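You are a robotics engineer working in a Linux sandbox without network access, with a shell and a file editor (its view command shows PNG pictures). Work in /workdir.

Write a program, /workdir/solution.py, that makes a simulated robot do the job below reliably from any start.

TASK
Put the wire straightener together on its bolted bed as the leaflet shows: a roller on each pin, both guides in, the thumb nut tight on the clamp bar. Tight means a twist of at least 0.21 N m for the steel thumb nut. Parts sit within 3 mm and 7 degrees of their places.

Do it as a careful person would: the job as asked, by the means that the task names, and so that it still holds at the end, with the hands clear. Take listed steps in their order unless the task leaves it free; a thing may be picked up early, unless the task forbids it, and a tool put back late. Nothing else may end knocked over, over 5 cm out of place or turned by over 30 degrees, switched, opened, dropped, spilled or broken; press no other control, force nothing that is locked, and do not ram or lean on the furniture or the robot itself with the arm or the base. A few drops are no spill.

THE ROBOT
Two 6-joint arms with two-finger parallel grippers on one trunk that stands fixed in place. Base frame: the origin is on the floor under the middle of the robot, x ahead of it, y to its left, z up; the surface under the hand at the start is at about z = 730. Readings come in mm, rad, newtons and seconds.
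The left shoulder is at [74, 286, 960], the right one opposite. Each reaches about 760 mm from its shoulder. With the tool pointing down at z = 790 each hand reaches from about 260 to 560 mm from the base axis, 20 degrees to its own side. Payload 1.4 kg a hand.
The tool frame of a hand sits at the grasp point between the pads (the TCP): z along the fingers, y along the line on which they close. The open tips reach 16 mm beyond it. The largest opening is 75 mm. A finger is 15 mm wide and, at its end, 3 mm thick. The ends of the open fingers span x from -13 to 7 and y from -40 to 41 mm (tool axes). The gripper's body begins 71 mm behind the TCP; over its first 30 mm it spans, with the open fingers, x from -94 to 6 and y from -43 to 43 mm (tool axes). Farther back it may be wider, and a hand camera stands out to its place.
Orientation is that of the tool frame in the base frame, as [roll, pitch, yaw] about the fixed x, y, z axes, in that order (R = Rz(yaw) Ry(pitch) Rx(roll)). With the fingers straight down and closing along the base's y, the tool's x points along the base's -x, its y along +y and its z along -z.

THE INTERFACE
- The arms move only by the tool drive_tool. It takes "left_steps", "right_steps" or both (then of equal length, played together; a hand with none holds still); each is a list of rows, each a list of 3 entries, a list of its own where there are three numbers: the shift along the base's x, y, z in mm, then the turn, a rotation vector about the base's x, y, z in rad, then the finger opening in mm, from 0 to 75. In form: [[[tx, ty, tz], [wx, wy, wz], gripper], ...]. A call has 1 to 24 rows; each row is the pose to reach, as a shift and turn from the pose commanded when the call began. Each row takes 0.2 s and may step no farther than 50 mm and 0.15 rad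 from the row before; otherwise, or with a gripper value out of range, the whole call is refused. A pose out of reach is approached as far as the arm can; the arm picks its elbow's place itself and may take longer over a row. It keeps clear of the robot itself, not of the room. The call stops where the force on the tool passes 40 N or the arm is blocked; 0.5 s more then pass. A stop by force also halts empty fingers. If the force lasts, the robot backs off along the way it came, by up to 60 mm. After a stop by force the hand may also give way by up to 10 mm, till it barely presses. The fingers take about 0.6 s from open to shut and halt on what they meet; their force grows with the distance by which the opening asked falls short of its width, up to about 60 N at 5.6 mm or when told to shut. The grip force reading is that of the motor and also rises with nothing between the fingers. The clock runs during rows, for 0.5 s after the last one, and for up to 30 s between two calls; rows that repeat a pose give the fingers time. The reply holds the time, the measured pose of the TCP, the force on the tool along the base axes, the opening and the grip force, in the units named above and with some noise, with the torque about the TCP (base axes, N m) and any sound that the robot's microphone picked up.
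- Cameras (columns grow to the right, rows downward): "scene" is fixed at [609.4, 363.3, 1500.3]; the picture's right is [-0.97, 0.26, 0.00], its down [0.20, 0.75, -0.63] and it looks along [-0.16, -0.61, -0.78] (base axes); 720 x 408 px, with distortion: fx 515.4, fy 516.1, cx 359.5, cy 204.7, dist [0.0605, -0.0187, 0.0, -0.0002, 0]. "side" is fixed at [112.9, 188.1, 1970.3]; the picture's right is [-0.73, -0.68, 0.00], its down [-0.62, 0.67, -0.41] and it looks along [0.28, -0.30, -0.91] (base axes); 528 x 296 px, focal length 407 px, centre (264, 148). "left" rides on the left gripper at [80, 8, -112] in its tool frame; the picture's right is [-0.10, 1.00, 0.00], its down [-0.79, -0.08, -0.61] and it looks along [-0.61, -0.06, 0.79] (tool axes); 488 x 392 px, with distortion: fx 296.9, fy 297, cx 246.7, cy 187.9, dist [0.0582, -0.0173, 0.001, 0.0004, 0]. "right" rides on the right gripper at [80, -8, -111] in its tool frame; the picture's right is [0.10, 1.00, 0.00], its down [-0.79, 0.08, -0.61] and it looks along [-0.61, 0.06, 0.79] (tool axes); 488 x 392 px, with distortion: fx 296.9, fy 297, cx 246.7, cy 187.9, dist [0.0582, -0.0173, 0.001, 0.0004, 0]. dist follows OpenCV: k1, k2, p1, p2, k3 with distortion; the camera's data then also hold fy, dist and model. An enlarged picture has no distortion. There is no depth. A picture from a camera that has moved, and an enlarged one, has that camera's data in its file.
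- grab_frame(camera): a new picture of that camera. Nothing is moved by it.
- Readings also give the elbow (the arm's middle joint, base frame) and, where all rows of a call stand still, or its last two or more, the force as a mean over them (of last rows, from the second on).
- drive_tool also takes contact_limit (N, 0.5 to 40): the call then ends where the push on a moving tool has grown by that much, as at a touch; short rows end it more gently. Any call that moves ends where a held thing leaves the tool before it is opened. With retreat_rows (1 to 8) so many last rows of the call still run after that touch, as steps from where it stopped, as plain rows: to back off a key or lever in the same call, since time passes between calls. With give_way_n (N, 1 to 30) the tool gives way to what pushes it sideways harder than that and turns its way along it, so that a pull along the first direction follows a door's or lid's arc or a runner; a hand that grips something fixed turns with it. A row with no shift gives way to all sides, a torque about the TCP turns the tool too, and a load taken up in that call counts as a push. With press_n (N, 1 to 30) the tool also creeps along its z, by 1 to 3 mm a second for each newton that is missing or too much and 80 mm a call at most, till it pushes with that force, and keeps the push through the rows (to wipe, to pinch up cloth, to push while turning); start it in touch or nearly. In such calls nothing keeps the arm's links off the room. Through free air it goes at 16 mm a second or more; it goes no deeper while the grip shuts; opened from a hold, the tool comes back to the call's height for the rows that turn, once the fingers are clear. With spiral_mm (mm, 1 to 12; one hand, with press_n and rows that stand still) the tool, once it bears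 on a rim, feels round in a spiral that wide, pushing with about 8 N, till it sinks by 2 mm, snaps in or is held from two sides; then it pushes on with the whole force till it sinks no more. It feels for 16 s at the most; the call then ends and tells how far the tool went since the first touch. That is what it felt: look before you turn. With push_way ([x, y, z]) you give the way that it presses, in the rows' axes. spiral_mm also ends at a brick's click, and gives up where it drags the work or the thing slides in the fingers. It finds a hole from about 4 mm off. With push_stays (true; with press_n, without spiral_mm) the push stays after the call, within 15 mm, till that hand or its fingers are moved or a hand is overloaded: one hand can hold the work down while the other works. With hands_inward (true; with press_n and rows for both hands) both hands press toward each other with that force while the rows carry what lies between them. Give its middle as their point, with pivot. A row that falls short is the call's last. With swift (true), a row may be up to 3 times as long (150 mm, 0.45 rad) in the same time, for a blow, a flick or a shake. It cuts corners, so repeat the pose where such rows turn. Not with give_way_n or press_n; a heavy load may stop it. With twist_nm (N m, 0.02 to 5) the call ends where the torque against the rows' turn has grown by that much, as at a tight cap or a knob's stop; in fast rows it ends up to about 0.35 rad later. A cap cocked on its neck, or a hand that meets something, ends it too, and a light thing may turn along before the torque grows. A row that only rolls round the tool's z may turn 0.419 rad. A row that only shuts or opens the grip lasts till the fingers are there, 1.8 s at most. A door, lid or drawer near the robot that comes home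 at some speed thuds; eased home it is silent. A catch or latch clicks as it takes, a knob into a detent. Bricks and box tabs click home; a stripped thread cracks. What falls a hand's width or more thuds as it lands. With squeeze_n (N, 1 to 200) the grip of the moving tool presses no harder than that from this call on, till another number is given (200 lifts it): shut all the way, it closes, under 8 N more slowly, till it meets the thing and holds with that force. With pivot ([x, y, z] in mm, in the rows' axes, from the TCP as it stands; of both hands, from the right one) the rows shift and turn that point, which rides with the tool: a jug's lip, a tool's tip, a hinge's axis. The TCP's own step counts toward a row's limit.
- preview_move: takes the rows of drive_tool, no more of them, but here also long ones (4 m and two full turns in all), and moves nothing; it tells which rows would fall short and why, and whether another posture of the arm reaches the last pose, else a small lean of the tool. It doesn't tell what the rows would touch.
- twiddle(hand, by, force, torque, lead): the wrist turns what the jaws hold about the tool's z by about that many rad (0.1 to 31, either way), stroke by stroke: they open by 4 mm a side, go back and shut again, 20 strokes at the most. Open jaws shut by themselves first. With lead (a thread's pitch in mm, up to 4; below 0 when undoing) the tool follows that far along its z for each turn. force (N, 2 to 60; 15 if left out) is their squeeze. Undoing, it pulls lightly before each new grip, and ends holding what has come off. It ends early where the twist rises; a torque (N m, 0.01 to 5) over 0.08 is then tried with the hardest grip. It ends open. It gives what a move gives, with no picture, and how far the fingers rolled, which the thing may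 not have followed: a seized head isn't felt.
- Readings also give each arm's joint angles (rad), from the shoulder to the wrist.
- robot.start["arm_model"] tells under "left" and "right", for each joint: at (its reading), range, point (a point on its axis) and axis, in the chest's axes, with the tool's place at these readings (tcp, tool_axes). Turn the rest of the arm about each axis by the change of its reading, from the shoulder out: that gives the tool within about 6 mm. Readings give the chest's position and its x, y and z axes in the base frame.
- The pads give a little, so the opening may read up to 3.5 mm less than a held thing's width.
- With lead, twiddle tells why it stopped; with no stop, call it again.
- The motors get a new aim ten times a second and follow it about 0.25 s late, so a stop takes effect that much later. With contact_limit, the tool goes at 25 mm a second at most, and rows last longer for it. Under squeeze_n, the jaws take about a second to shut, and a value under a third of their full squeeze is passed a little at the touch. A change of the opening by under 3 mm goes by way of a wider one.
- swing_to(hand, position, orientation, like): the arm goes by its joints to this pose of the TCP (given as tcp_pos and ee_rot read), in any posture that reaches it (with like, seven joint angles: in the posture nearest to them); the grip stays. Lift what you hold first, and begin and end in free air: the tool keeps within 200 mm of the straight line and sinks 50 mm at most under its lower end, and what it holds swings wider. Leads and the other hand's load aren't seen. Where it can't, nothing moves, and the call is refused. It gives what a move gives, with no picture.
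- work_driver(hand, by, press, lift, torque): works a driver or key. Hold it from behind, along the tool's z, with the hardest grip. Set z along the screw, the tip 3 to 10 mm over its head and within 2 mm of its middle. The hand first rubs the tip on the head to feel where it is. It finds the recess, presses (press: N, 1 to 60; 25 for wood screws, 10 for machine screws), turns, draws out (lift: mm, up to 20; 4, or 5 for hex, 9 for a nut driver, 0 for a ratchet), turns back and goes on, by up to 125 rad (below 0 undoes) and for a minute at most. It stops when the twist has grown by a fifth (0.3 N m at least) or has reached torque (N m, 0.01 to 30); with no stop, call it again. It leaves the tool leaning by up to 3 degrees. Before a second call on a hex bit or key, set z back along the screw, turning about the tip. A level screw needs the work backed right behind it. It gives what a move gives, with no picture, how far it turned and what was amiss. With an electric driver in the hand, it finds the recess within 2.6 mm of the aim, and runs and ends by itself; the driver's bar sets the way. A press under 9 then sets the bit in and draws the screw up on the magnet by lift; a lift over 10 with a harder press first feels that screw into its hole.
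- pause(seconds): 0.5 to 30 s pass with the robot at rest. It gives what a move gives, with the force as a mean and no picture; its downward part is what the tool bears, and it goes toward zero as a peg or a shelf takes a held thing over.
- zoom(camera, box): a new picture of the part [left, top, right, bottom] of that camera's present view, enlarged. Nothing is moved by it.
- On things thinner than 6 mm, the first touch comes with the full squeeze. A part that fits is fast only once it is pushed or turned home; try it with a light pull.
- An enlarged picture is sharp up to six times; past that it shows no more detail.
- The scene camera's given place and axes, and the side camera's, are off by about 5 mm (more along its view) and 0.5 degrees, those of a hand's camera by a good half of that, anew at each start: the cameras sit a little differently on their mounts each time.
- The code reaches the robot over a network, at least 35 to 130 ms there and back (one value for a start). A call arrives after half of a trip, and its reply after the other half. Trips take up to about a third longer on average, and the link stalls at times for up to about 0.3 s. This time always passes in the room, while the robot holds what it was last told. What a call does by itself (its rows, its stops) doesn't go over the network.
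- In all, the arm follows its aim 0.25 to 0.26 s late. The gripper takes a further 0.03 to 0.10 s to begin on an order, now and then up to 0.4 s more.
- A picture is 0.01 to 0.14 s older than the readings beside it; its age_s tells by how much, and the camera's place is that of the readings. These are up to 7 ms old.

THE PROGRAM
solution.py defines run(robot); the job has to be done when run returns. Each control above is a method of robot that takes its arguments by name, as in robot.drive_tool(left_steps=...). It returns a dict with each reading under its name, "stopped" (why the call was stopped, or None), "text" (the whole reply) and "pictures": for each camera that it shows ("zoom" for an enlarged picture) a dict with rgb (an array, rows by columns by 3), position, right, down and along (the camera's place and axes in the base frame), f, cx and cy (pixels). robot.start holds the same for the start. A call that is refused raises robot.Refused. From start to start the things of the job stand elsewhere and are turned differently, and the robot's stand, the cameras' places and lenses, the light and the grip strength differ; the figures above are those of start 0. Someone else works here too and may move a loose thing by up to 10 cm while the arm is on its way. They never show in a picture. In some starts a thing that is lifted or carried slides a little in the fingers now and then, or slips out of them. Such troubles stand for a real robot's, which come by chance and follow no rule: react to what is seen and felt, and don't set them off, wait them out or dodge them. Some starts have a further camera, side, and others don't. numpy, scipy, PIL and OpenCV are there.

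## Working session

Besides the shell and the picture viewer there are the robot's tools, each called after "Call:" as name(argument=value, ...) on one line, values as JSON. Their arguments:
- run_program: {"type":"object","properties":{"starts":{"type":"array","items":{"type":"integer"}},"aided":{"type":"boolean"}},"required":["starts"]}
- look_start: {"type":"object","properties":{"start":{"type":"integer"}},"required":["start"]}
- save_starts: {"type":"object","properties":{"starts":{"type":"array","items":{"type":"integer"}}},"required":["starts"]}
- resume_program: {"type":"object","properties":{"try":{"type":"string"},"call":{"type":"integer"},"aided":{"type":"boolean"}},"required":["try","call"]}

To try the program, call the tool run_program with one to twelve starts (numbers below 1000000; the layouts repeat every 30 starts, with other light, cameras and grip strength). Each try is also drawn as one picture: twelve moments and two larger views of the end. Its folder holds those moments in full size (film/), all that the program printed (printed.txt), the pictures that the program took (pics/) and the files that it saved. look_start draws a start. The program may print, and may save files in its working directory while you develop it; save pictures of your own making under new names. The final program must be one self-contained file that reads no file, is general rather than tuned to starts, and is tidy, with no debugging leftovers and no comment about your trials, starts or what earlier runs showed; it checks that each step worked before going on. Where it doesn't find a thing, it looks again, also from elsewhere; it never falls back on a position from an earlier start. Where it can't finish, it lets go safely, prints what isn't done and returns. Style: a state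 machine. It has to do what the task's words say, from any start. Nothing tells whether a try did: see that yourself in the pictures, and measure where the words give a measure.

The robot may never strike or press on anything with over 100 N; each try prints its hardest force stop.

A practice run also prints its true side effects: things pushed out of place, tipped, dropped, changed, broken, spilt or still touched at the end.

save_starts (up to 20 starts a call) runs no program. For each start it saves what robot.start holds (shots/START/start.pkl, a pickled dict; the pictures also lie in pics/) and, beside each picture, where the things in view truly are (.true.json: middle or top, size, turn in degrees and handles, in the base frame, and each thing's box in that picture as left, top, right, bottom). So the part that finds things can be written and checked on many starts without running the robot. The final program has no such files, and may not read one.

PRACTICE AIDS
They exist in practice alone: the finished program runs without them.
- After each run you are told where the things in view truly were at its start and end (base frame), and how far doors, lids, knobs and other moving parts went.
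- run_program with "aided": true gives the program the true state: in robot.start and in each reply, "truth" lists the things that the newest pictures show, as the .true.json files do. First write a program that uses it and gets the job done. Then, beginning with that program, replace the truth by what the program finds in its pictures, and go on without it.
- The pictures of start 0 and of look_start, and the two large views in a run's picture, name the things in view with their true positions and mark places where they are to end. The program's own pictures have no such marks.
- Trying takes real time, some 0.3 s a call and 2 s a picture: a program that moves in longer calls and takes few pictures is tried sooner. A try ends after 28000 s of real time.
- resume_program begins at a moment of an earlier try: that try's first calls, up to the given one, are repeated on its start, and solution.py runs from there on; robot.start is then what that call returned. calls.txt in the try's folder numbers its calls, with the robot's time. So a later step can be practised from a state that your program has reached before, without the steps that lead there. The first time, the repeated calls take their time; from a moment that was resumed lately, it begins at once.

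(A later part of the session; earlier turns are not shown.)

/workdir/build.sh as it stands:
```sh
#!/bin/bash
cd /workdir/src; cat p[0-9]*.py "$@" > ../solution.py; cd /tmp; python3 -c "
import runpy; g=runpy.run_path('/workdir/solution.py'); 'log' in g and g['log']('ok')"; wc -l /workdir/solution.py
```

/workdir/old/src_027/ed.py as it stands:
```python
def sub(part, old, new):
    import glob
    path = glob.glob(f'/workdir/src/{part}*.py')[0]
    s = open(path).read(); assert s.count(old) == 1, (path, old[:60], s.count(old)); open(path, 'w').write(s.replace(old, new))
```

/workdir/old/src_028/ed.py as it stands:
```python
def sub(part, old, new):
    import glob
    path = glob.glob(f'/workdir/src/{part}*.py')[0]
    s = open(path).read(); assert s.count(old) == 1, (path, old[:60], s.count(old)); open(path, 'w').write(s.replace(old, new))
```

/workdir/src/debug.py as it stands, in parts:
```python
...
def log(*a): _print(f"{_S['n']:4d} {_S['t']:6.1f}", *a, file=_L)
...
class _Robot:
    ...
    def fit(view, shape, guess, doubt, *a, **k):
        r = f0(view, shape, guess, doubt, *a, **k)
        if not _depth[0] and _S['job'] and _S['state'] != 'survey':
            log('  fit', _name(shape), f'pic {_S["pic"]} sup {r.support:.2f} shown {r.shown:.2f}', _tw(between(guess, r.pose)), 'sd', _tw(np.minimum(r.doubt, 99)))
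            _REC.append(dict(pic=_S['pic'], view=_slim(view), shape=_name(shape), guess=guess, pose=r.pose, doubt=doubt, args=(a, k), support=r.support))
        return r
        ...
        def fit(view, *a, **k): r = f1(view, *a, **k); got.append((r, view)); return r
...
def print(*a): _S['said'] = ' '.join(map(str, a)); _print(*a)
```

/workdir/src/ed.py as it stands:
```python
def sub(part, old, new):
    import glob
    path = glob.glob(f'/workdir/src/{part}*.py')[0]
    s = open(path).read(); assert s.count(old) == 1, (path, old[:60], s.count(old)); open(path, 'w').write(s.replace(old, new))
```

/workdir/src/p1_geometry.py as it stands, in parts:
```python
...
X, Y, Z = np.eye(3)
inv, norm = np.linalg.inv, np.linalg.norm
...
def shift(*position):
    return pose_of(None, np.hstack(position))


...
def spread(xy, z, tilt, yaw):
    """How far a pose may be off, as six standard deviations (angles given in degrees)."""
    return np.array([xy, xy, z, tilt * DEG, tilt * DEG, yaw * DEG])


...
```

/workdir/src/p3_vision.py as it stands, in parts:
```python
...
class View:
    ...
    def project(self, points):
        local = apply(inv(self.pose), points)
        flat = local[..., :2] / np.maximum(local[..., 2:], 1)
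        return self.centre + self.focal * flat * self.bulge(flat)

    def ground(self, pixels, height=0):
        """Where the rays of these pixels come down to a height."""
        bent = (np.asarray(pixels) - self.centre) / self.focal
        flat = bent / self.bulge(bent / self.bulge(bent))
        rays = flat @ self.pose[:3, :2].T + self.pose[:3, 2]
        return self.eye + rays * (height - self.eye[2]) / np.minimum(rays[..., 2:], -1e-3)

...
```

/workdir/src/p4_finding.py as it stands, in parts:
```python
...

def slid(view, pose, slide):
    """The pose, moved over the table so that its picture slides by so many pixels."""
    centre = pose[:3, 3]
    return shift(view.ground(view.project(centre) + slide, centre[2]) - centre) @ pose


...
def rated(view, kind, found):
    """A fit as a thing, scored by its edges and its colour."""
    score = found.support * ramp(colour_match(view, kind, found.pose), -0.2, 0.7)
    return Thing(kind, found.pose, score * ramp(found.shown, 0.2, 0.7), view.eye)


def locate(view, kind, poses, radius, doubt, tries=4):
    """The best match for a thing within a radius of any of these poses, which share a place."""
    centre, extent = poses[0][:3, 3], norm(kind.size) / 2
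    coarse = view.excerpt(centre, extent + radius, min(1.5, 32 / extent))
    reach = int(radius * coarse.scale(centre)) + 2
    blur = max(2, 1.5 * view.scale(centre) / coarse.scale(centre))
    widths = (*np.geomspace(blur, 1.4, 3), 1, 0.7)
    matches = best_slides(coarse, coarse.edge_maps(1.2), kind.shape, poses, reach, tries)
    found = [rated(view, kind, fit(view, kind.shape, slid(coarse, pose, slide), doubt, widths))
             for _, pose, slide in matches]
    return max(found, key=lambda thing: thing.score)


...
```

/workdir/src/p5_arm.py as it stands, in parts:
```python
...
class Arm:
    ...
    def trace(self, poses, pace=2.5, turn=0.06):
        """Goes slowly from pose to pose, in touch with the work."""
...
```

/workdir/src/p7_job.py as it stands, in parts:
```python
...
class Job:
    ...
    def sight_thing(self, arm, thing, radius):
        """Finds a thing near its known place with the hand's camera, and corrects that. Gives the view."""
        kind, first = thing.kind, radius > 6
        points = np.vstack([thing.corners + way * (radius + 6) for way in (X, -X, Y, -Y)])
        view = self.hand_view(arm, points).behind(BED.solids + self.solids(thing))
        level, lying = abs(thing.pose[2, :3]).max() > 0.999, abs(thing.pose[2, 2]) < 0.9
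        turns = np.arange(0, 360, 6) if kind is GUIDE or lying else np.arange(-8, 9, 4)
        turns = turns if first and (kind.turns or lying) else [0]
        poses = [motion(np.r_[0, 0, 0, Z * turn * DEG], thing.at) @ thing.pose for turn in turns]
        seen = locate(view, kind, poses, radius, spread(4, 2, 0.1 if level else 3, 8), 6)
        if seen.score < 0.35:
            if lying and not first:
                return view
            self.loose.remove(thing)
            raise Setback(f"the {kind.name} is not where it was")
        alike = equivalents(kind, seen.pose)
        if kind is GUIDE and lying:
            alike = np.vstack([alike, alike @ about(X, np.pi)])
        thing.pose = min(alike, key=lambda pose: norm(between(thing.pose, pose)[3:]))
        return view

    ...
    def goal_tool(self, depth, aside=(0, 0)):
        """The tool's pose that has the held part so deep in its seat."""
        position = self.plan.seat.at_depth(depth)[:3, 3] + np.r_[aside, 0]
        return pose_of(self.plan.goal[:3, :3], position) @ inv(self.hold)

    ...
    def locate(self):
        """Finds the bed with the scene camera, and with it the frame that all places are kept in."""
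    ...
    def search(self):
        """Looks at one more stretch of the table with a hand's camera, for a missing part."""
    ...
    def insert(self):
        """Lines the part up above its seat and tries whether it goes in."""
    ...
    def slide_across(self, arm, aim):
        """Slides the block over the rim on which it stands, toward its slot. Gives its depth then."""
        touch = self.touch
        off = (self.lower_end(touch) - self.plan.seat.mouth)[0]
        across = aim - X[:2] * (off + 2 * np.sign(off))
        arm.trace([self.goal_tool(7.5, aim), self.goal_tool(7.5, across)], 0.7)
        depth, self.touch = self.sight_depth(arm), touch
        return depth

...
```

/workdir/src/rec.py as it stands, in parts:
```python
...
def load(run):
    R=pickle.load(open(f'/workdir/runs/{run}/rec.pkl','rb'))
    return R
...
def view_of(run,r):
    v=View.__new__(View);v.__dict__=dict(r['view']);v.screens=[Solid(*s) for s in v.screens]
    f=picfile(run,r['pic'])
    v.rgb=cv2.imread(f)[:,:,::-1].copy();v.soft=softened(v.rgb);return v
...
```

```bash
cd /workdir; for r in 029_start7 029_start36; do echo $r; awk '$1>=33' runs/$r/log.txt | grep "SETBACK\|STOPPED\|TEXT\|PLAN\|DEPTH\|HOLD\|fingers 0\|locate\|leads\|  truth" | cut -c1-235; done
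```

```text
029_start7
  35   55.4   leads missing
  35   55.4   PLAN slide block left cost 43.2 width 62 pick (82.6 175.9 27.5 yaw 145 lean 35.0) place (-202.2 176.2 27.6 yaw -120 lean 35.0) STOPOVER
  38   75.5   locate slide block pic 39 score 0.72 [1.3 -0.3 -0.9 | -0.1 -0.0 -0.1] (87.5 173.1 7.0 yaw 175 lean 0.2)
  38   75.5    truth [ 86.3 182.7   8. ] yaw 175 tilt 0
  40   77.8   locate slide block pic 41 score 0.11 [-3.7 -4.1 1.7 | -0.0 0.0 8.5] (83.8 169.0 8.7 yaw -177 lean 0.2)
  40   77.8   SETBACK Setback in GRASP: the slide block is not where it was truth [139.6 222.3   8. ] yaw -179 tilt 0
  53   88.7   leads missing
  53   88.7   PLAN slide block left cost 16.9 width 44 pick (132.5 213.4 26.7 yaw -179 lean 45.0) place (-143.0 114.8 26.7 yaw -120 lean 45.0) STOPOVER
  56   98.7   locate slide block pic 57 score 0.72 [-0.4 1.5 0.0 | 0.1 -0.0 0.4] (138.2 214.9 8.0 yaw -179 lean 0.0)
  56   98.7    truth [139.6 222.3   8. ] yaw -179 tilt 0
  58  101.3   locate slide block pic 59 score 0.71 [0.8 0.2 -0.3 | 0.1 -0.0 -0.1] (138.9 215.0 7.7 yaw -179 lean 0.1)
  61  105.6   fingers 0 -> 44.0 57.7 N, hand moved [-0.1 -0.2 -0.3 | -0.1 -0.3 -0.1]
  64  111.7   HOLD block pic 65 sups 0.69/46 0.68/3 0.52/8 0.69/46 change [-1.5 0.3 1.4 | -0.0 0.2 -0.1] now (-139.9 112.6 74.4 yaw -120 lean 2.8) truth [-139.3  120.6   72. ] yaw -120 tilt 3
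  69  120.0   PLAN slide block left cost 9.7 width 44 pick (-136.6 125.9 26.1 yaw 60 lean 50.0) place (2.8 6.8 44.1 yaw 90 lean 50.0) seat
  73  131.8   locate slide block pic 74 score 0.69 [-1.0 -0.5 -0.1 | -0.0 0.0 -0.2] (-141.0 119.5 7.9 yaw -120 lean 0.0)
  73  131.8    truth [-138.2  127.6    8. ] yaw -120 tilt 0
  75  134.6   locate slide block pic 76 score 0.37 [-11.0 -21.5 0.5 | -0.1 0.1 -0.0] (-152.0 98.0 8.4 yaw -120 lean 0.1)
  78  138.8   fingers 0 -> 43.9 57.7 N, hand moved [-1.8 -0.8 0.3 | -0.4 0.5 0.3]
  82  143.4   HOLD block pic 83 sups 0.21/-24 0.20/-17 0.33/-3 0.27/-12 change [-0.0 0.0 0.0 | -0.0 0.0 0.0] now (-2.7 3.1 74.9 yaw -90 lean 1.8) truth [-5.  32.5 64. ] yaw -89 tilt 23
  88  151.1   DEPTH block try 0 aim [0. 0.] seen -1.1 [-2.2 -2. ] kin 0.3 truth [-0.  30.5 34. ] yaw -91 tilt 1
  90  153.7   DEPTH block try 0 aim [0. 0.] seen 5.7 [ 0.2 -1.1] kin 5.3 truth [ 2.  31.4 27. ] yaw -91 tilt 1
  92  155.2   DEPTH block try 0 aim [0. 0.] seen 10.4 [ 0.2 -2.2] kin 9.0 truth [ 2.  30.4 24. ] yaw -90 tilt 5
 110  180.4   fingers 0 -> 0.0 43.9 N, hand moved [0.0 -0.0 0.0 | 0.0 -0.0 -0.0]
 115  184.6   PLAN clamp bar right cost 34.9 width 37 pick (-16.1 -308.0 20.5 yaw 154 lean 15.0) place (-140.8 -60.0 20.6 yaw 180 lean 15.0) STOPOVER
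 119  198.3   locate clamp bar pic 120 score 0.83 [-0.4 -2.9 -0.1 | -0.0 -0.0 -0.1] (-15.8 -311.2 5.9 yaw 94 lean 0.1)
 119  198.3    truth [ -18.8 -298.4    6. ] yaw -86 tilt 0
 121  200.5   locate clamp bar pic 122 score 0.81 [1.6 -0.2 -0.6 | -0.0 0.0 -0.0] (-14.2 -311.5 5.2 yaw 94 lean 0.1)
 124  204.5   fingers 0 -> 21.1 58.2 N, hand moved [1.3 0.9 0.0 | 0.3 -0.2 0.3]
 127  209.7   HOLD bar pic 128 sups 0.25/-16 0.78/31 0.78/31 0.78/31 change [2.7 0.0 -0.6 | 7.7 0.6 29.3] now (-143.2 -59.4 74.7 yaw 90 lean 1.3) truth [-143.7  -48.3   74. ] yaw -90 tilt 1
 127  209.7   PLAN clamp bar right cost 4.7 width 22 pick (-11.6 -311.2 20.6 yaw -176 lean 15.8) place (-137.7 -58.7 21.3 yaw -150 lean 15.8) STOPOVER
 129  213.8   HOLD bar pic 130 sups 0.78/31 0.78/31 0.37/1 0.44/1 change [-0.1 0.1 0.2 | -0.2 -0.1 -0.1] now (-140.6 -60.3 76.2 yaw 120 lean 0.0) truth [-140.7  -50.3   75. ] yaw -60 tilt 0
 134  222.3   PLAN clamp bar right cost 3.7 width 22 pick (-145.2 -63.0 19.5 yaw -150 lean 45.0) place (32.0 0.0 47.5 yaw 180 lean 45.0) seat
 136  224.8   locate clamp bar pic 137 score 0.83 [-0.1 1.0 -1.5 | -0.0 0.1 0.2] (-140.1 -59.0 4.5 yaw 120 lean 0.1)
 136  224.8    truth [-140.7  -49.3    6. ] yaw -60 tilt 0
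 138  227.3   locate clamp bar pic 139 score 0.79 [1.9 -1.3 -1.2 | -0.0 0.0 -0.4] (-138.3 -60.3 3.3 yaw 120 lean 0.1)
 141  231.4   fingers 0 -> 21.0 57.3 N, hand moved [0.6 0.7 0.2 | 0.1 0.0 0.0]
 145  236.0   HOLD bar pic 146 sups 0.79/25 0.77/13 0.47/10 0.45/11 change [0.3 -0.0 -0.2 | -0.0 0.2 -0.2] now (37.6 1.3 77.4 yaw 90 lean 0.3) truth [36.8 10.1 77. ] yaw -90 tilt 0
 151  242.3   DEPTH bar try 0 aim [0. 0.] seen 7.6 [-0.7 -0.4] kin 7.6 truth [36.8  8.1 50. ] yaw -90 tilt 1
 153  245.0   DEPTH bar try 0 aim [0. 0.] seen 25.3 [-0.6 -0.5] kin 25.5 truth [36.8  8.1 32. ] yaw -90 tilt 1
 159 9999.0   SETBACK Setback in CHOOSE: enough truth [36.8  8.1 32. ] yaw -90 tilt 0
029_start36
  35   55.6   leads missing
  35   55.6   PLAN slide block left cost 40.9 width 62 pick (71.4 255.5 27.6 yaw -153 lean 35.0) place (-174.4 180.0 27.6 yaw -180 lean 35.0) STOPOVER
  38   75.2   locate slide block pic 39 score 0.71 [1.0 1.9 -1.3 | 0.1 -0.1 -0.0] (76.3 259.4 6.7 yaw -123 lean 0.1)
  38   75.2    truth [ 73.1 269.7   8. ] yaw -123 tilt 0
  40   77.6   locate slide block pic 41 score 0.66 [0.1 0.2 0.2 | 0.2 -0.1 0.0] (76.4 259.6 6.9 yaw -123 lean 0.3)
  46   85.4   fingers 0 -> 43.7 53.1 N, hand moved [1.5 1.1 1.4 | 0.4 -0.2 0.2]
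  49   90.5   HOLD block pic 50 sups 0.10/-43 0.49/-9 0.70/51 0.70/51 change [-5.5 0.2 4.8 | 16.3 1.0 25.4] now (-164.5 182.3 76.6 yaw -180 lean 2.2) truth [-167.3  190.7   77. ] yaw 180 tilt 2
  49   90.5   PLAN slide block left cost 10.4 width 45 pick (68.6 247.8 26.3 yaw -122 lean 35.6) place (-183.7 176.5 27.4 yaw -164 lean 35.3) STOPOVER
  51   93.2   HOLD block pic 52 sups 0.69/48 0.16/-12 0.69/48 0.73/6 change [0.0 0.0 -0.1 | -0.1 -0.0 -0.0] now (-169.0 176.4 81.0 yaw -166 lean 0.5) truth [-171.3  185.6   82. ] yaw -166 tilt 1
  56  101.7   PLAN slide block right cost 8.0 width 44 pick (-175.8 178.4 26.7 yaw -165 lean 45.0) place (2.9 -6.0 44.7 yaw -90 lean 45.0) seat
  60  113.5   locate slide block pic 61 score 0.73 [-0.8 0.1 4.2 | 0.1 0.1 -0.5] (-170.8 180.1 12.2 yaw -166 lean 0.1)
  60  113.5    truth [-171.3  188.6    8. ] yaw -165 tilt 0
  62  116.0   locate slide block pic 63 score 0.67 [0.6 0.9 -0.2 | 0.1 0.1 0.1] (-170.2 180.9 12.1 yaw -165 lean 0.2)
  67  122.3   fingers 0 -> 44.1 53.4 N, hand moved [-0.0 0.1 -0.2 | -0.2 -0.0 -0.1]
  71  128.8   HOLD block pic 72 sups 0.69/51 0.35/-11 0.52/28 0.69/51 change [-0.3 0.2 -0.1 | -0.2 0.0 0.1] now (6.2 -7.2 74.3 yaw -91 lean 2.8) truth [ 6.3  4.1 74. ] yaw -91 tilt 3
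  77  136.1   DEPTH block try 0 aim [0. 0.] seen 0.3 [2.8 2.5] kin 1.7 truth [ 6.2 13.1 34. ] yaw -90 tilt 1
  79  138.6   DEPTH block try 0 aim [0. 0.] seen 0.7 [4.4 4.5] kin 0.5 truth [ 7.2 15.1 33. ] yaw -90 tilt 2
  81  140.5   HOLD block pic 82 sups 0.69/46 0.69/46 0.44/-7 0.44/-7 change [0.1 -0.0 -0.2 | 0.1 1.9 -0.0] now (2.5 1.9 48.3 yaw -90 lean 1.3) truth [ 3.2 12.1 48. ] yaw -90 tilt 1
  87  146.3   DEPTH block try 1 aim [-1. -1.] seen 3.5 [ 0.2 -0.7] kin 4.9 truth [ 3.2 10.1 30. ] yaw -90 tilt 1
  89  147.8   DEPTH block try 1 aim [-1. -1.] seen 6.6 [ 0.2 -0.1] kin 7.8 truth [ 3.2 11.1 27. ] yaw -90 tilt 1
  91  149.3   DEPTH block try 1 aim [-1. -1.] seen 6.6 [ 0.2 -0. ] kin 8.0 truth [ 3.2 11.1 27. ] yaw -90 tilt 0
  92  151.3   TEXT right hand out of reach, approached as far as the arm can: row 1 (row 1: the arm can't take that pose from this posture; short by 0.0 mm and 0.052 rad)
 110  179.2   fingers 0 -> 0.0 40.3 N, hand moved [-0.0 -0.0 0.1 | -0.0 0.0 0.0]
 115  183.3   PLAN clamp bar left cost 34.3 width 37 pick (-219.3 60.6 20.2 yaw 111 lean 10.0) place (-169.8 120.0 20.3 yaw 180 lean 10.0) STOPOVER
 119  198.0   locate clamp bar pic 120 score 0.79 [-1.7 -0.5 0.2 | -0.1 0.0 -0.2] (-221.0 60.2 6.2 yaw 51 lean 0.1)
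 119  198.0    truth [-219.3   70.2    6. ] yaw 51 tilt 0
 121  200.3   locate clamp bar pic 122 score 0.75 [-0.2 -0.2 0.3 | -0.1 0.0 0.1] (-221.2 60.0 6.5 yaw 51 lean 0.3)
 124  204.8   fingers 0 -> 21.2 52.7 N, hand moved [0.8 -0.3 -0.2 | -0.1 -0.1 0.1]
 127  210.8   HOLD bar pic 128 sups 0.26/-16 0.81/34 0.82/33 0.22/-6 change [4.2 0.2 -0.8 | 6.2 0.4 30.5] now (-173.3 119.7 76.7 yaw 89 lean 0.8) truth [-173.8  128.6   77. ] yaw 89 tilt 1
 127  210.8   PLAN clamp bar left cost 4.5 width 22 pick (-218.9 57.8 20.5 yaw 142 lean 10.6) place (-137.0 121.4 20.0 yaw -149 lean 10.5) STOPOVER
 129  214.5   HOLD bar pic 130 sups 0.81/34 0.81/34 0.81/34 0.25/-7 change [0.2 0.0 -0.4 | 0.0 0.2 -0.2] now (-140.2 121.9 77.4 yaw 120 lean 0.5) truth [-140.8  130.9   78. ] yaw 120 tilt 0
 134  224.2   PLAN clamp bar right cost 2.9 width 22 pick (-144.5 117.4 20.0 yaw -150 lean 40.0) place (32.8 -0.0 48.0 yaw 180 lean 40.0) seat
 138  235.8   locate clamp bar pic 139 score 0.83 [0.1 -0.0 1.9 | 0.0 0.0 -0.2] (-139.9 120.0 7.9 yaw 120 lean 0.0)
 138  235.8    truth [-138.8  128.9    6. ] yaw 120 tilt 0
 140  238.6   locate clamp bar pic 141 score 0.78 [0.5 0.9 -0.4 | 0.0 -0.0 0.1] (-139.5 120.8 7.5 yaw 120 lean 0.1)
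 144  243.8   fingers 0 -> 20.7 53.2 N, hand moved [0.7 0.6 0.6 | -0.1 0.1 -0.0]
 148  248.7   HOLD bar pic 149 sups 0.78/27 0.51/6 0.28/1 0.78/26 change [0.5 -0.1 -0.9 | 0.3 -0.0 0.1] now (37.1 -4.9 80.5 yaw 90 lean 0.2) truth [38.3  6.4 80. ] yaw 90 tilt 0
 154  255.2   DEPTH bar try 0 aim [0. 0.] seen 7.6 [-1.1  0.3] kin 7.7 truth [38.2 11.4 50. ] yaw 90 tilt 1
 156  257.9   DEPTH bar try 0 aim [0. 0.] seen 19.0 [0.1 0.5] kin 21.1 truth [39.2 12.4 39. ] yaw 90 tilt 1
 158  260.6   DEPTH bar try 0 aim [0. 0.] seen 19.2 [0.1 0.4] kin 21.1 truth [39.2 11.4 39. ] yaw 92 tilt 1
 160  263.3   DEPTH bar try 0 aim [0. 0.] seen 25.0 [-1.1  0.2] kin 24.7 truth [37.2 11.4 33. ] yaw 88 tilt 1
 166 9999.0   SETBACK Setback in CHOOSE: enough truth [39.2 11.4 32. ] yaw 90 tilt 0
```

```bash
cd /workdir; cat src/rec.py | head -30; python3 src/rec.py 029_start7 74,76,83 1 3; awk '$1>=70 && $1<=115' runs/029_start7/log.txt | grep "SEAT\|glide\|travel" | cut -c1-200 | head -40
```

```text
import sys;sys.path.insert(0,'/workdir/src')
from lib import *
SH={k:v.shape for k,v in list(globals().items()) if isinstance(v,Kind)};SH['BED']=BED
def load(run):
    R=pickle.load(open(f'/workdir/runs/{run}/rec.pkl','rb'))
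    return R
def picfile(run,pic):
    calls=[int(l.split()[0])+1 for l in open(f'/workdir/runs/{run}/calls.txt') if 'zoom' in l or 'grab' in l]
    files=sorted([f for f in glob.glob(f'/workdir/runs/{run}/pics/*.png') if '/000_' not in f],key=lambda f:int(os.path.basename(f).split('_')[0]))
    return files[calls.index(pic)]
def view_of(run,r):
    v=View.__new__(View);v.__dict__=dict(r['view']);v.screens=[Solid(*s) for s in v.screens]
    f=picfile(run,r['pic'])
    v.rgb=cv2.imread(f)[:,:,::-1].copy();v.soft=softened(v.rgb);return v
if __name__=='__main__':
    run=sys.argv[1];pics=list(map(int,sys.argv[2].split(',')));R=load(run);ims=[]
    k=float(sys.argv[3]) if len(sys.argv)>3 else 1
    for p in pics:
        rs=[r for r in R if r['pic']==p]
        v=view_of(run,rs[-1]);im=None
        im=draw(v,[],k,gamma=.8)
        for j,r in enumerate(rs):
            w=view_of(run,r)
            for q in w.outline(SH[r['shape']],r['pose'],250)[1]:cv2.circle(im,tuple((((q+.5)*k-.5)*16).astype(int)),12,[(0,0,255),(255,255,0),(0,255,255)][j%3],-1,cv2.LINE_AA,4)
        im=im[::-1,::-1].copy();cv2.putText(im,str(p),(4,16),0,.5,(0,255,255),1);ims.append(im)
    mosaic(ims,int(sys.argv[4]) if len(sys.argv)>4 else 3)
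  72  131.8   travel l (-101.2 187.3 85.6 yaw 60 lean 50.0) miss [-3.1 4.1 0.8 | 2.5 2.8 2.6] F [-0.4 -1.1  1.8] gap 51.8
  74  134.6   glide l (-137.6 125.3 37.5 yaw 60 lean 50.0) miss [-1.2 -1.1 -1.5 | -0.5 -0.6 -0.9] F [ 0.2 -0.1 -0.8] gap 51.8
  76  136.3   glide l (-148.6 103.8 34.0 yaw 60 lean 50.1) miss [-0.8 0.3 -1.4 | -0.1 -0.1 -0.6] F [ 2.4 -0.1 -1.7] gap 51.8
  77  137.7   glide l (-148.6 103.8 26.5 yaw 60 lean 50.2) miss [1.0 -0.4 1.1 | 0.1 -0.3 -0.1] F [0.  0.6 0.7] gap 51.8
  79  140.6   glide l (-148.6 103.8 97.5 yaw 60 lean 50.1) miss [3.2 2.2 -3.6 | 0.7 -0.8 -0.3] F [ 3.7 -0.5 -5.1] gap 44.0
  80  143.4   travel l (2.8 6.9 97.1 yaw 90 lean 49.8) miss [-5.5 3.2 -2.7 | 0.9 1.5 -0.1] F [-6.8  2.2 -3.6] gap 44.0
  83  145.6   glide l (2.8 6.9 66.1 yaw 90 lean 49.8) miss [-6.5 -0.1 -1.4 | -0.3 2.0 0.2] F [ 2.2 -1.3 -2.3] gap 44.0
  85  147.6   glide l (2.8 6.9 61.1 yaw 90 lean 49.8) miss [-3.1 0.7 -0.6 | 0.1 0.9 0.2] F [-6.7  2.3 -1.6] gap 44.0
  86  149.2   glide l (2.8 6.9 56.1 yaw 90 lean 49.8) miss [-0.5 -0.0 1.9 | 0.1 0.3 0.1] F [-6.7  1.1 -1.7] gap 44.0
  94  157.5   glide l (4.1 2.8 55.5 yaw 89 lean 50.5) miss [1.1 -0.7 -0.0 | -0.4 -0.6 0.1] F [ 0.7 -0.4 -3.1] gap 49.8
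  95  159.1   glide l (4.1 2.8 85.6 yaw 89 lean 50.5) miss [6.4 -2.9 4.8 | -0.7 -2.1 -0.6] F [ 6.  -1.6 -0.9] gap 50.0
  97  159.1   SEAT block pic 98 sup 0.50 shown 0.69 [0.4 12.0 3.5 | 7.1 4.4 -0.3] ev 15 False truth [ 2.  30.4 23. ] yaw -90 tilt 7
  98  162.5   travel l (-23.8 52.5 117.4 yaw 117 lean 25.0) miss [-2.7 -0.1 -1.5 | -0.1 0.7 -0.8] F [ 7.1 -3.7 -0.1] gap 75.1
 100  162.5   SEAT block pic 101 sup 0.46 shown 0.81 [0.2 8.2 4.1 | 7.0 0.0 -0.2] ev 27 False truth [ 2.  30.4 23. ] yaw -90 tilt 7
 101  166.8   travel l (-55.9 3.2 117.4 yaw 177 lean 25.0) miss [3.2 -3.4 3.9 | -1.1 -0.9 -0.2] F [-2.1  2.1 -0.6] gap 75.1
 103  166.8   SEAT block pic 104 sup 0.50 shown 0.67 [1.6 16.3 3.5 | 6.1 -0.5 -1.1] ev 30 False truth [ 2.  30.4 23. ] yaw -90 tilt 7
 104  169.5   travel l (-3.7 71.8 87.3 yaw 160 lean 30.0) miss [0.1 1.9 -2.8 | 0.1 0.3 0.8] F [ 4.6 -2.5  0.4] gap 0.0
 105  171.3   glide l (-3.7 71.8 61.4 yaw 160 lean 30.0) miss [-0.1 -1.1 1.7 | -0.2 0.0 0.2] F [-1.9  0.1  0.3] gap 0.0
 107  173.9   glide l (-3.7 71.8 39.4 yaw 160 lean 30.0) miss [0.4 0.7 1.9 | 0.2 -0.1 0.2] F [-0.1  0.8  1.9] gap 0.0
 111  181.6   glide l (-4.6 57.3 51.4 yaw 160 lean 30.1) miss [1.5 -1.0 -2.1 | -0.1 -0.1 -0.1] F [ 0.4  0.  -2.1] gap 0.0
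 112  183.2   glide l (-4.6 57.3 87.3 yaw 160 lean 30.1) miss [0.2 0.1 -0.9 | -0.0 -0.1 0.1] F [ 1.  -0.9 -1.1] gap 0.0
 115  184.6   SEAT block pic 116 sup 0.69 shown 0.71 [-0.3 -0.2 0.0 | 0.0 -0.2 -0.2] ev 57 True truth [ 1.8  8.4 18. ] yaw -90 tilt 0
```

View /tmp/a.png

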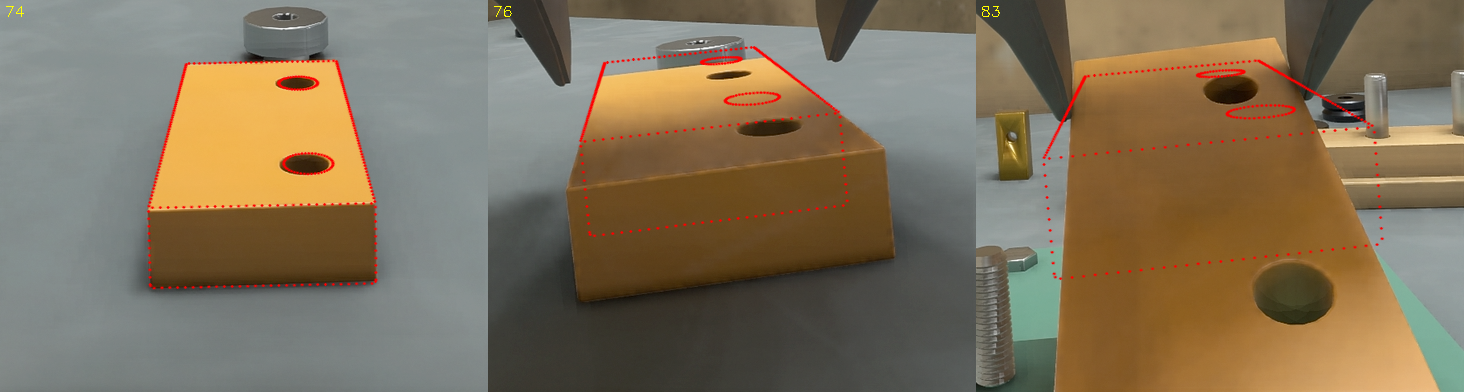

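```bash
cd /workdir; cat > /tmp/e5.py <<'E'
import sys;sys.path.insert(0,'/workdir/src')
from ed import sub
sub('p4','''def slid(view, pose, slide):
    """The pose, moved over the table so that its picture slides by so many pixels."""
    centre = pose[:3, 3]
    return shift(view.ground(view.project(centre) + slide, centre[2]) - centre) @ pose
''','''def slid(view, pose, slide, rise=0.01):
    """The pose, shifted so that its picture slides by so many pixels. The shift is mostly level;
    rise tells how likely a shift up or down is against a level one."""
    centre = pose[:3, 3]
    step = view.ground(view.project(centre) + slide, centre[2]) - centre
    ray = centre + step - view.eye
    weighted = ray / (1, 1, rise ** 2)
    return shift(step - ray * (step @ weighted) / (ray @ weighted)) @ pose
''')
sub('p4','''    found = [rated(view, kind, fit(view, kind.shape, slid(coarse, pose, slide), doubt, widths))
             for _, pose, slide in matches]
    return max(found, key=lambda thing: thing.score)
''','''    guesses = [slid(coarse, pose, slide, doubt[2] / radius) for _, pose, slide in matches]
    found = [rated(view, kind, fit(view, kind.shape, guess, doubt, widths)) for guess in guesses]
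    return max(found, key=lambda thing: thing.score)
''')
sub('p7','''        if seen.score < 0.35:
''','''        if seen.score < 0.35 + 0.2 * (norm(seen.at - thing.at) > 1.6 * radius):
''')
sub('p7','''        across = aim - X[:2] * (off + 2 * np.sign(off))
        arm.trace([self.goal_tool(7.5, aim), self.goal_tool(7.5, across)], 0.7)
''','''        across = aim - X[:2] * (off + 2 * np.sign(off))
        arm.trace([self.goal_tool(7.5, aim), self.goal_tool(4, aim), self.goal_tool(4, across),
                   self.goal_tool(7.5, across)], 1)
''')
E
cp -r src old/src_029; python3 /tmp/e5.py; cat > dev/reloc.py <<'E'
import sys;sys.path.insert(0,'/workdir/src')
from rec import *
import re
K={k:v for k,v in list(globals().items()) if isinstance(v,Kind)}
for run in sys.argv[1:]:
    R=load(run);state={};st=None
    for l in open(f'/workdir/runs/{run}/log.txt'):
        m=re.match(r'\s*\d+\s+[\d.]+ ([A-Z_]+) cpu',l)
        if m:st=m[1]
        m=re.search(r'locate .* pic (\d+)',l)
        if m:state[int(m[1])]=st
    out=[]
    for r in R:
        if state.get(r['pic']) in('GRASP','APPROACH') and r['shape'] in K:
            k=K[r['shape']];v=view_of(run,r);first=state[r['pic']]=='APPROACH'
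            if first and k.turns:continue
            if abs(r['guess'][2,2])<.99:continue
            t=locate(v,k,[r['guess']],14 if first else 5,spread(4,2,.1,8),6)
            d=t.at-r['pose'][:3,3];out.append((norm(d),t.score-r['support']))
            if norm(d)>1.5 or abs(t.score-r['support'])>.08:print(run,r['pic'],first,k.name,'old %.2f'%r['support'],r['pose'][:3,3]-r['guess'][:3,3],'new %.2f'%t.score,t.at-r['guess'][:3,3])
    print(run,len(out),np.mean(out,0))
E
python3 dev/reloc.py 029_start7 029_start36 028_start3 028_start6 028_start9 027_start6; grep -h "HOLD" runs/02[2-9]*/log.txt | python3 -c "
import sys,re
n=0
for l in sys.stdin:
    s=[float(x) for x in re.findall(r'(\d\.\d\d)/',l)];n+=1
    if max(s)<.55:print(l[:200].rstrip())
print(n)"
```

```text
029_start7 76 False slide block old 0.37 [-11.   -21.51   0.52] new 0.73 [ 0.5  -1.78  0.37]
029_start7 5 [4.6  0.07]
029_start36 4 [ 0.06 -0.  ]
028_start3 26 [ 0.01 -0.  ]
028_start6 430 False pin old 0.44 [-1.13  0.2  -1.96] new 0.41 [-1.15  0.2  -4.52]
028_start6 29 [ 0.1 -0. ]
028_start9 26 [ 0.01 -0.  ]
027_start6 297 True pin old 0.59 [ 1.85 -0.34 -1.88] new 0.59 [ 0.49 -0.65 -1.07]
027_start6 321 True pin old 0.61 [ 2.31 -0.92 -1.56] new 0.63 [ 0.99 -1.19 -0.6 ]
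027_start6 345 True pin old 0.59 [ 2.58 -0.95 -1.83] new 0.61 [ 1.28 -1.23 -0.88]
027_start6 372 True pin old 0.62 [ 1.27  0.82 -1.29] new 0.61 [ 0.17  0.55 -0.28]
027_start6 374 False pin old 0.62 [-0.57 -0.53 -0.75] new 0.63 [-1.7  -0.79  0.26]
027_start6 397 True pin old 0.58 [ 2.   -0.55 -1.15] new 0.60 [ 0.69 -0.83 -0.32]
027_start6 399 False pin old 0.54 [-1.    0.2  -0.79] new 0.55 [-2.27 -0.09 -0.03]
027_start6 30 [0.52 0.  ]
 226  526.8   HOLD pin pic 227 sups 0.22/-5 0.15/-7 0.25/-4 0.25/-3 change [0.0 -0.0 0.0 | -0.0 0.0 -0.0] now (-36.8 50.4 90.8 yaw 70 lean 0.3) truth [-36.7  47.7  90. ] yaw -15 tilt 12
 234  536.6   HOLD pin pic 235 sups 0.21/-6 0.31/-3 0.23/-4 0.28/-5 change [0.0 -0.0 0.0 | -0.0 0.0 -0.0] now (-37.3 50.8 59.6 yaw 70 lean 0.3) truth [-37.7  47.7  58. ] yaw -14 tilt 12
 242  545.1   HOLD pin pic 243 sups 0.26/-4 0.30/-4 0.19/-4 0.26/-4 change [0.0 -0.0 0.0 | -0.0 0.0 -0.0] now (-38.2 51.4 59.5 yaw 70 lean 0.1) truth [-37.7  47.7  59. ] yaw -14 tilt 12
 250  554.0   HOLD pin pic 251 sups 0.19/-7 0.22/-6 0.24/-6 0.23/-7 change [0.0 -0.0 0.0 | -0.0 0.0 -0.0] now (-35.9 53.9 61.6 yaw 70 lean 0.2) truth [-35.7  49.7  61. ] yaw -14 tilt 13
 258  562.8   HOLD pin pic 259 sups 0.20/-8 0.28/-4 0.17/-6 0.22/-4 change [0.0 -0.0 0.0 | -0.0 0.0 -0.0] now (-38.7 52.1 61.4 yaw 70 lean 0.2) truth [-37.7  48.7  61. ] yaw -15 tilt 12
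 266  572.1   HOLD pin pic 267 sups 0.18/-7 0.19/-6 0.26/-6 0.23/-9 change [0.0 -0.0 0.0 | -0.0 0.0 -0.0] now (-40.1 52.9 59.9 yaw 70 lean 0.2) truth [-39.7  49.7  59. ] yaw -14 tilt 12
 323  599.2   HOLD pin pic 324 sups 0.52/5 0.39/-1 0.21/-3 0.32/-1 change [-0.3 0.1 0.5 | 0.5 -0.1 -1.0] now (-36.0 -52.1 61.3 yaw 111 lean 0.7) truth [-38.  -60.6  62. ] yaw -71 tilt 0
 331  607.7   HOLD pin pic 332 sups 0.49/4 0.30/-4 0.44/0 0.25/-2 change [-1.5 0.4 2.5 | 0.9 2.7 -1.5] now (-35.9 -50.9 58.4 yaw 111 lean 3.2) truth [-39.  -60.6  61. ] yaw -73 tilt 1
 317  590.8   HOLD pin pic 318 sups 0.45/2 0.44/-2 0.41/-1 0.31/-1 change [-1.1 0.4 1.0 | 1.5 3.7 -3.0] now (-36.5 -0.1 59.3 yaw 113 lean 4.7) truth [-37.1  -8.6  58. ] yaw -72 tilt 1
  82  143.4   HOLD block pic 83 sups 0.21/-24 0.20/-17 0.33/-3 0.27/-12 change [-0.0 0.0 0.0 | -0.0 0.0 0.0] now (-2.7 3.1 74.9 yaw -90 lean 1.8) truth [-5.  32.5 64. ] yaw -89 tilt 23
329
```

```bash
cd /workdir; cat > /tmp/e6.py <<'E'
import sys;sys.path.insert(0,'/workdir/src')
from ed import sub
sub('p4','''    guesses = [slid(coarse, pose, slide, doubt[2] / radius) for _, pose, slide in matches]
    found = [rated(view, kind, fit(view, kind.shape, guess, doubt, widths)) for guess in guesses]
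    return max(found, key=lambda thing: thing.score)
''','''    starts = [slid(coarse, pose, slide, doubt[2] / radius) for _, pose, slide in matches]
    fits = [fit(view, kind.shape, shift(Z * (centre[2] - start[2, 3])) @ start, doubt, widths, start)
            for start in starts]
    return max((rated(view, kind, found) for found in fits), key=lambda thing: thing.score)
''')
E
python3 /tmp/e6.py; python3 dev/reloc.py 029_start7 028_start6 027_start6; ./build.sh debug.py
```

```text
029_start7 76 False slide block old 0.37 [-11.   -21.51   0.52] new 0.73 [ 0.51 -1.77  0.37]
029_start7 5 [4.58 0.07]
028_start6 430 False pin old 0.44 [-1.13  0.2  -1.96] new 0.41 [-1.17  0.19 -4.51]
028_start6 29 [ 0.1 -0. ]
027_start6 297 True pin old 0.59 [ 1.85 -0.34 -1.88] new 0.59 [ 0.38 -0.67 -1.05]
027_start6 321 True pin old 0.61 [ 2.31 -0.92 -1.56] new 0.63 [ 1.   -1.19 -0.61]
027_start6 345 True pin old 0.59 [ 2.58 -0.95 -1.83] new 0.61 [ 1.29 -1.23 -0.88]
027_start6 372 True pin old 0.62 [ 1.27  0.82 -1.29] new 0.61 [ 0.18  0.55 -0.3 ]
027_start6 374 False pin old 0.62 [-0.57 -0.53 -0.75] new 0.63 [-1.71 -0.79  0.27]
027_start6 397 True pin old 0.58 [ 2.   -0.55 -1.15] new 0.61 [ 0.71 -0.83 -0.33]
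027_start6 30 [0.52 0.  ]
2563 /workdir/solution.py
```

Call:
run_program(starts=[19,14,10,18], aided=true)

```text
start 19: the program ran to its end; ended at 633 s after 276 calls; force stops 0; side effects: none; picture: runs/030_start19/film.png
truly, at the start (base frame, mm): slide block middle [294.0, 131.0, 738.0], turned 104.0 degrees; axle pin middle [288.0, -179.0, 763.0], turned -97.0 degrees; grooved roller middle [311.0, -358.0, 737.0], turned -59.0 degrees; axle pin middle [326.0, -184.0, 763.0], turned -97.0 degrees; grooved roller middle [585.0, -166.0, 737.0], turned -39.0 degrees; axle pin middle [364.0, -189.0, 763.0], turned -97.0 degrees; grooved roller middle [467.0, -320.0, 737.0], turned 75.0 degrees; axle pin middle [401.0, -194.0, 763.0], turned -97.0 degrees; grooved roller middle [219.0, -337.0, 737.0], turned 23.0 degrees; axle pin middle [439.0, -199.0, 763.0], turned -97.0 degrees; grooved roller middle [558.0, -316.0, 737.0], turned 116.0 degrees; wire guide middle [315.0, -127.0, 748.0], turned 126.0 degrees; wire guide middle [423.0, 121.0, 748.0], turned -55.0 degrees; clamp bar middle [299.0, 9.0, 736.0], turned -50.0 degrees; steel thumb nut middle [187.0, -264.0, 737.0], turned 109.0 degrees; pin rack middle [364.0, -189.0, 743.0], turned -97.0 degrees
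truly, at the end (base frame, mm): slide block middle [473.0, -21.0, 748.0], turned -90.0 degrees; axle pin middle [288.0, -179.0, 763.0], turned -97.0 degrees; grooved roller middle [311.0, -358.0, 737.0], turned -59.0 degrees; axle pin middle [326.0, -184.0, 763.0], turned -97.0 degrees; grooved roller middle [585.0, -166.0, 737.0], turned -39.0 degrees; axle pin middle [364.0, -189.0, 763.0], turned -97.0 degrees; grooved roller middle [467.0, -320.0, 737.0], turned 75.0 degrees; axle pin middle [401.0, -194.0, 763.0], turned -97.0 degrees; grooved roller middle [219.0, -337.0, 737.0], turned 23.0 degrees; axle pin middle [439.0, -199.0, 763.0], turned -97.0 degrees; grooved roller middle [558.0, -316.0, 737.0], turned 116.0 degrees; wire guide middle [315.0, -127.0, 748.0], turned 126.0 degrees; wire guide middle [423.0, 121.0, 748.0], turned -55.0 degrees; clamp bar middle [507.0, -19.0, 762.0], turned -91.0 degrees; steel thumb nut middle [187.0, -264.0, 737.0], turned 109.0 degrees; brown reel box inner wall middle [218.0, 530.0, 731.0], turned to -0.0 degrees (shut 90.0, open 0.0)
truly, parts that move: brown reel box inner wall turns from 90 (shut) to 0 (open) degrees: -0 at the start, -0 to -0 on the way, -0 at the end
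Setback in GRASP: the thumb nut is not where it was
Setback in CHOOSE: no thumb nut can be brought to its place
Setback in SEARCH: no thumb nut is to be seen
Setback in SEARCH: no thumb nut is to be seen
Not done: a thumb nut is not in its place.
Not done: a pin is not in its place.
Not done: a pin is not in its place.
Not done: a pin is not in its place.
Not done: a pin is not in its place.
Not done: a pin is not in its place.
Not done: a roller is not in its place.
Not done: a roller is not in its place.
Not done: a roller is not in its place.
Not done: a roller is not in its place.
Not done: a roller is not in its place.
Not done: a guide is not in its place.
Not done: a guide is not in its place.
Not done: the thumb nut is not tight.

start 14: the program ran to its end; ended at 1218 s after 707 calls; force stops 0; side effects: none; picture: runs/030_start14/film.png
truly, at the start (base frame, mm): slide block middle [482.0, 175.0, 738.0], turned -127.0 degrees; axle pin middle [451.0, -220.0, 763.0], turned -80.0 degrees; grooved roller middle [455.0, 23.0, 737.0], turned -55.0 degrees; axle pin middle [489.0, -213.0, 763.0], turned -80.0 degrees; grooved roller middle [378.0, -368.0, 737.0], turned 24.0 degrees; axle pin middle [526.0, -207.0, 763.0], turned -80.0 degrees; grooved roller middle [303.0, -148.0, 737.0], turned 38.0 degrees; axle pin middle [564.0, -200.0, 763.0], turned -80.0 degrees; grooved roller middle [502.0, -352.0, 737.0], turned 159.0 degrees; axle pin middle [601.0, -194.0, 763.0], turned -80.0 degrees; grooved roller middle [449.0, -42.0, 737.0], turned 121.0 degrees; wire guide middle [671.0, -30.0, 748.0], turned -121.0 degrees; wire guide middle [548.0, -438.0, 748.0], turned 50.0 degrees; clamp bar middle [446.0, 99.0, 736.0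], turned 91.0 degrees; steel thumb nut middle [590.0, -333.0, 737.0], turned 130.0 degrees; brown reel box right front ear middle [375.0, 413.0, 731.0], turned to -0.0 degrees (shut 90.0, open 0.0)
truly, at the end (base frame, mm): slide block middle [573.0, -20.0, 748.0], turned -90.0 degrees; axle pin middle [533.0, -20.0, 761.0], turned -71.0 degrees; grooved roller middle [533.0, -20.0, 763.0], turned -64.0 degrees; axle pin middle [534.0, 32.0, 761.0], turned -61.0 degrees; grooved roller middle [534.0, -72.0, 763.0], turned 62.0 degrees; axle pin middle [533.0, -72.0, 761.0], turned -75.0 degrees; grooved roller middle [534.0, 32.0, 763.0], turned 9.0 degrees; axle pin middle [564.0, -46.0, 761.0], turned -61.0 degrees; grooved roller middle [564.0, 7.0, 763.0], turned -172.0 degrees; axle pin middle [564.0, 6.0, 761.0], turned -63.0 degrees; grooved roller middle [564.0, -46.0, 763.0], turned 111.0 degrees; wire guide middle [548.0, -119.0, 758.0], turned -91.0 degrees; wire guide middle [549.0, 79.0, 758.0], turned -91.0 degrees; clamp bar middle [608.0, -20.0, 762.0], turned 92.0 degrees; steel thumb nut middle [608.0, -20.0, 775.0], turned 134.0 degrees; brown reel box inner wall middle [318.0, 530.0, 731.0], turned to -0.0 degrees (shut 90.0, open 0.0)
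truly, parts that move: brown reel box right front ear turns from 90 (shut) to 0 (open) degrees: -0 at the start, -0 to -0 on the way, -0 at the end; brown reel box inner wall turns from 90 (shut) to 0 (open) degrees: -0 at the start, -0 to -0 on the way, -0 at the end
Setback in CHOOSE: no guide can be brought to its place
Setback in CHOOSE: no guide can be brought to its place

start 10: the program ran to its end; ended at 1045 s after 647 calls; force stops 0; side effects: none; picture: runs/030_start10/film.png
truly, at the start (base frame, mm): slide block middle [484.0, 156.0, 738.0], turned 156.0 degrees; axle pin middle [350.0, -185.0, 763.0], turned -109.0 degrees; grooved roller middle [244.0, -187.0, 737.0], turned 76.0 degrees; axle pin middle [386.0, -198.0, 763.0], turned -109.0 degrees; grooved roller middle [580.0, -91.0, 737.0], turned 1.0 degrees; axle pin middle [422.0, -210.0, 763.0], turned -109.0 degrees; grooved roller middle [625.0, -324.0, 737.0], turned 81.0 degrees; axle pin middle [458.0, -223.0, 763.0], turned -109.0 degrees; grooved roller middle [394.0, -303.0, 737.0], turned -171.0 degrees; axle pin middle [494.0, -235.0, 763.0], turned -109.0 degrees; grooved roller middle [545.0, -343.0, 737.0], turned 147.0 degrees; wire guide middle [319.0, -43.0, 748.0], turned 176.0 degrees; wire guide middle [326.0, -410.0, 748.0], turned 37.0 degrees; clamp bar middle [203.0, -315.0, 736.0], turned 9.0 degrees; steel thumb nut middle [574.0, -202.0, 737.0], turned 97.0 degrees; pin rack middle [422.0, -210.0, 743.0], turned -109.0 degrees
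truly, at the end (base frame, mm): slide block middle [473.0, -20.0, 748.0], turned -90.0 degrees; axle pin middle [433.0, 32.0, 761.0], turned -101.0 degrees; grooved roller middle [434.0, 32.0, 763.0], turned 29.0 degrees; axle pin middle [433.0, -72.0, 761.0], turned -101.0 degrees; grooved roller middle [433.0, -20.0, 763.0], turned 11.0 degrees; axle pin middle [434.0, -20.0, 761.0], turned -80.0 degrees; grooved roller middle [433.0, -72.0, 763.0], turned 106.0 degrees; axle pin middle [463.0, -46.0, 761.0], turned -93.0 degrees; grooved roller middle [463.0, 6.0, 763.0], turned -131.0 degrees; axle pin middle [463.0, 6.0, 761.0], turned -82.0 degrees; grooved roller middle [463.0, -46.0, 763.0], turned 177.0 degrees; wire guide middle [449.0, -119.0, 758.0], turned 90.0 degrees; wire guide middle [449.0, 79.0, 758.0], turned 89.0 degrees; clamp bar middle [508.0, -20.0, 762.0], turned -90.0 degrees; steel thumb nut middle [508.0, -20.0, 775.0], turned 156.0 degrees; brown reel box right front ear middle [275.0, 413.0, 731.0], turned to -0.0 degrees (shut 90.0, open 0.0)
truly, parts that move: brown reel box right front ear turns from 90 (shut) to 0 (open) degrees: -0 at the start, -0 to -0 on the way, -0 at the end
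Setback in GRASP: stopped in row 6 (right hand): the held thing left the tool; the commanded pose is now the measured one

start 18: the program ran to its end; ended at 996 s after 663 calls; force stops 0; side effects: none; picture: runs/030_start18/film.png
truly, at the start (base frame, mm): slide block middle [440.0, 83.0, 738.0], turned 136.0 degrees; axle pin middle [430.0, -220.0, 763.0], turned -96.0 degrees; grooved roller middle [731.0, -360.0, 737.0], turned 90.0 degrees; axle pin middle [468.0, -224.0, 763.0], turned -96.0 degrees; grooved roller middle [327.0, -305.0, 737.0], turned 86.0 degrees; axle pin middle [506.0, -228.0, 763.0], turned -96.0 degrees; grooved roller middle [378.0, -117.0, 737.0], turned 43.0 degrees; axle pin middle [544.0, -231.0, 763.0], turned -96.0 degrees; grooved roller middle [636.0, -294.0, 737.0], turned -173.0 degrees; axle pin middle [581.0, -235.0, 763.0], turned -96.0 degrees; grooved roller middle [675.0, -160.0, 737.0], turned -105.0 degrees; wire guide middle [617.0, 134.0, 748.0], turned -152.0 degrees; wire guide middle [311.0, -211.0, 748.0], turned 86.0 degrees; clamp bar middle [462.0, -424.0, 736.0], turned -92.0 degrees; steel thumb nut middle [369.0, -6.0, 737.0], turned 27.0 degrees; pin rack middle [506.0, -228.0, 743.0], turned -96.0 degrees
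truly, at the end (base frame, mm): slide block middle [573.0, -21.0, 748.0], turned -90.0 degrees; axle pin middle [564.0, 5.0, 761.0], turned -70.0 degrees; grooved roller middle [534.0, 32.0, 763.0], turned 119.0 degrees; axle pin middle [564.0, -47.0, 761.0], turned -80.0 degrees; grooved roller middle [533.0, -20.0, 763.0], turned 165.0 degrees; axle pin middle [533.0, -20.0, 761.0], turned -79.0 degrees; grooved roller middle [564.0, 5.0, 763.0], turned 44.0 degrees; axle pin middle [534.0, 32.0, 761.0], turned -69.0 degrees; grooved roller middle [564.0, -46.0, 763.0], turned -143.0 degrees; axle pin middle [533.0, -72.0, 761.0], turned -78.0 degrees; grooved roller middle [534.0, -72.0, 763.0], turned -84.0 degrees; wire guide middle [549.0, 79.0, 758.0], turned -90.0 degrees; wire guide middle [548.0, -119.0, 758.0], turned 90.0 degrees; clamp bar middle [608.0, -21.0, 762.0], turned 91.0 degrees; steel thumb nut middle [608.0, -20.0, 775.0], turned 57.0 degrees; brown reel box inner wall middle [318.0, 530.0, 731.0], turned to -0.0 degrees (shut 90.0, open 0.0)
truly, parts that move: brown reel box inner wall turns from 90 (shut) to 0 (open) degrees: -0 at the start, -0 to -0 on the way, -0 at the end; brown reel box right front ear turns from 90 (shut) to 0 (open) degrees: -0 at the start, -0 to -0 on the way, -0 at the end
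```

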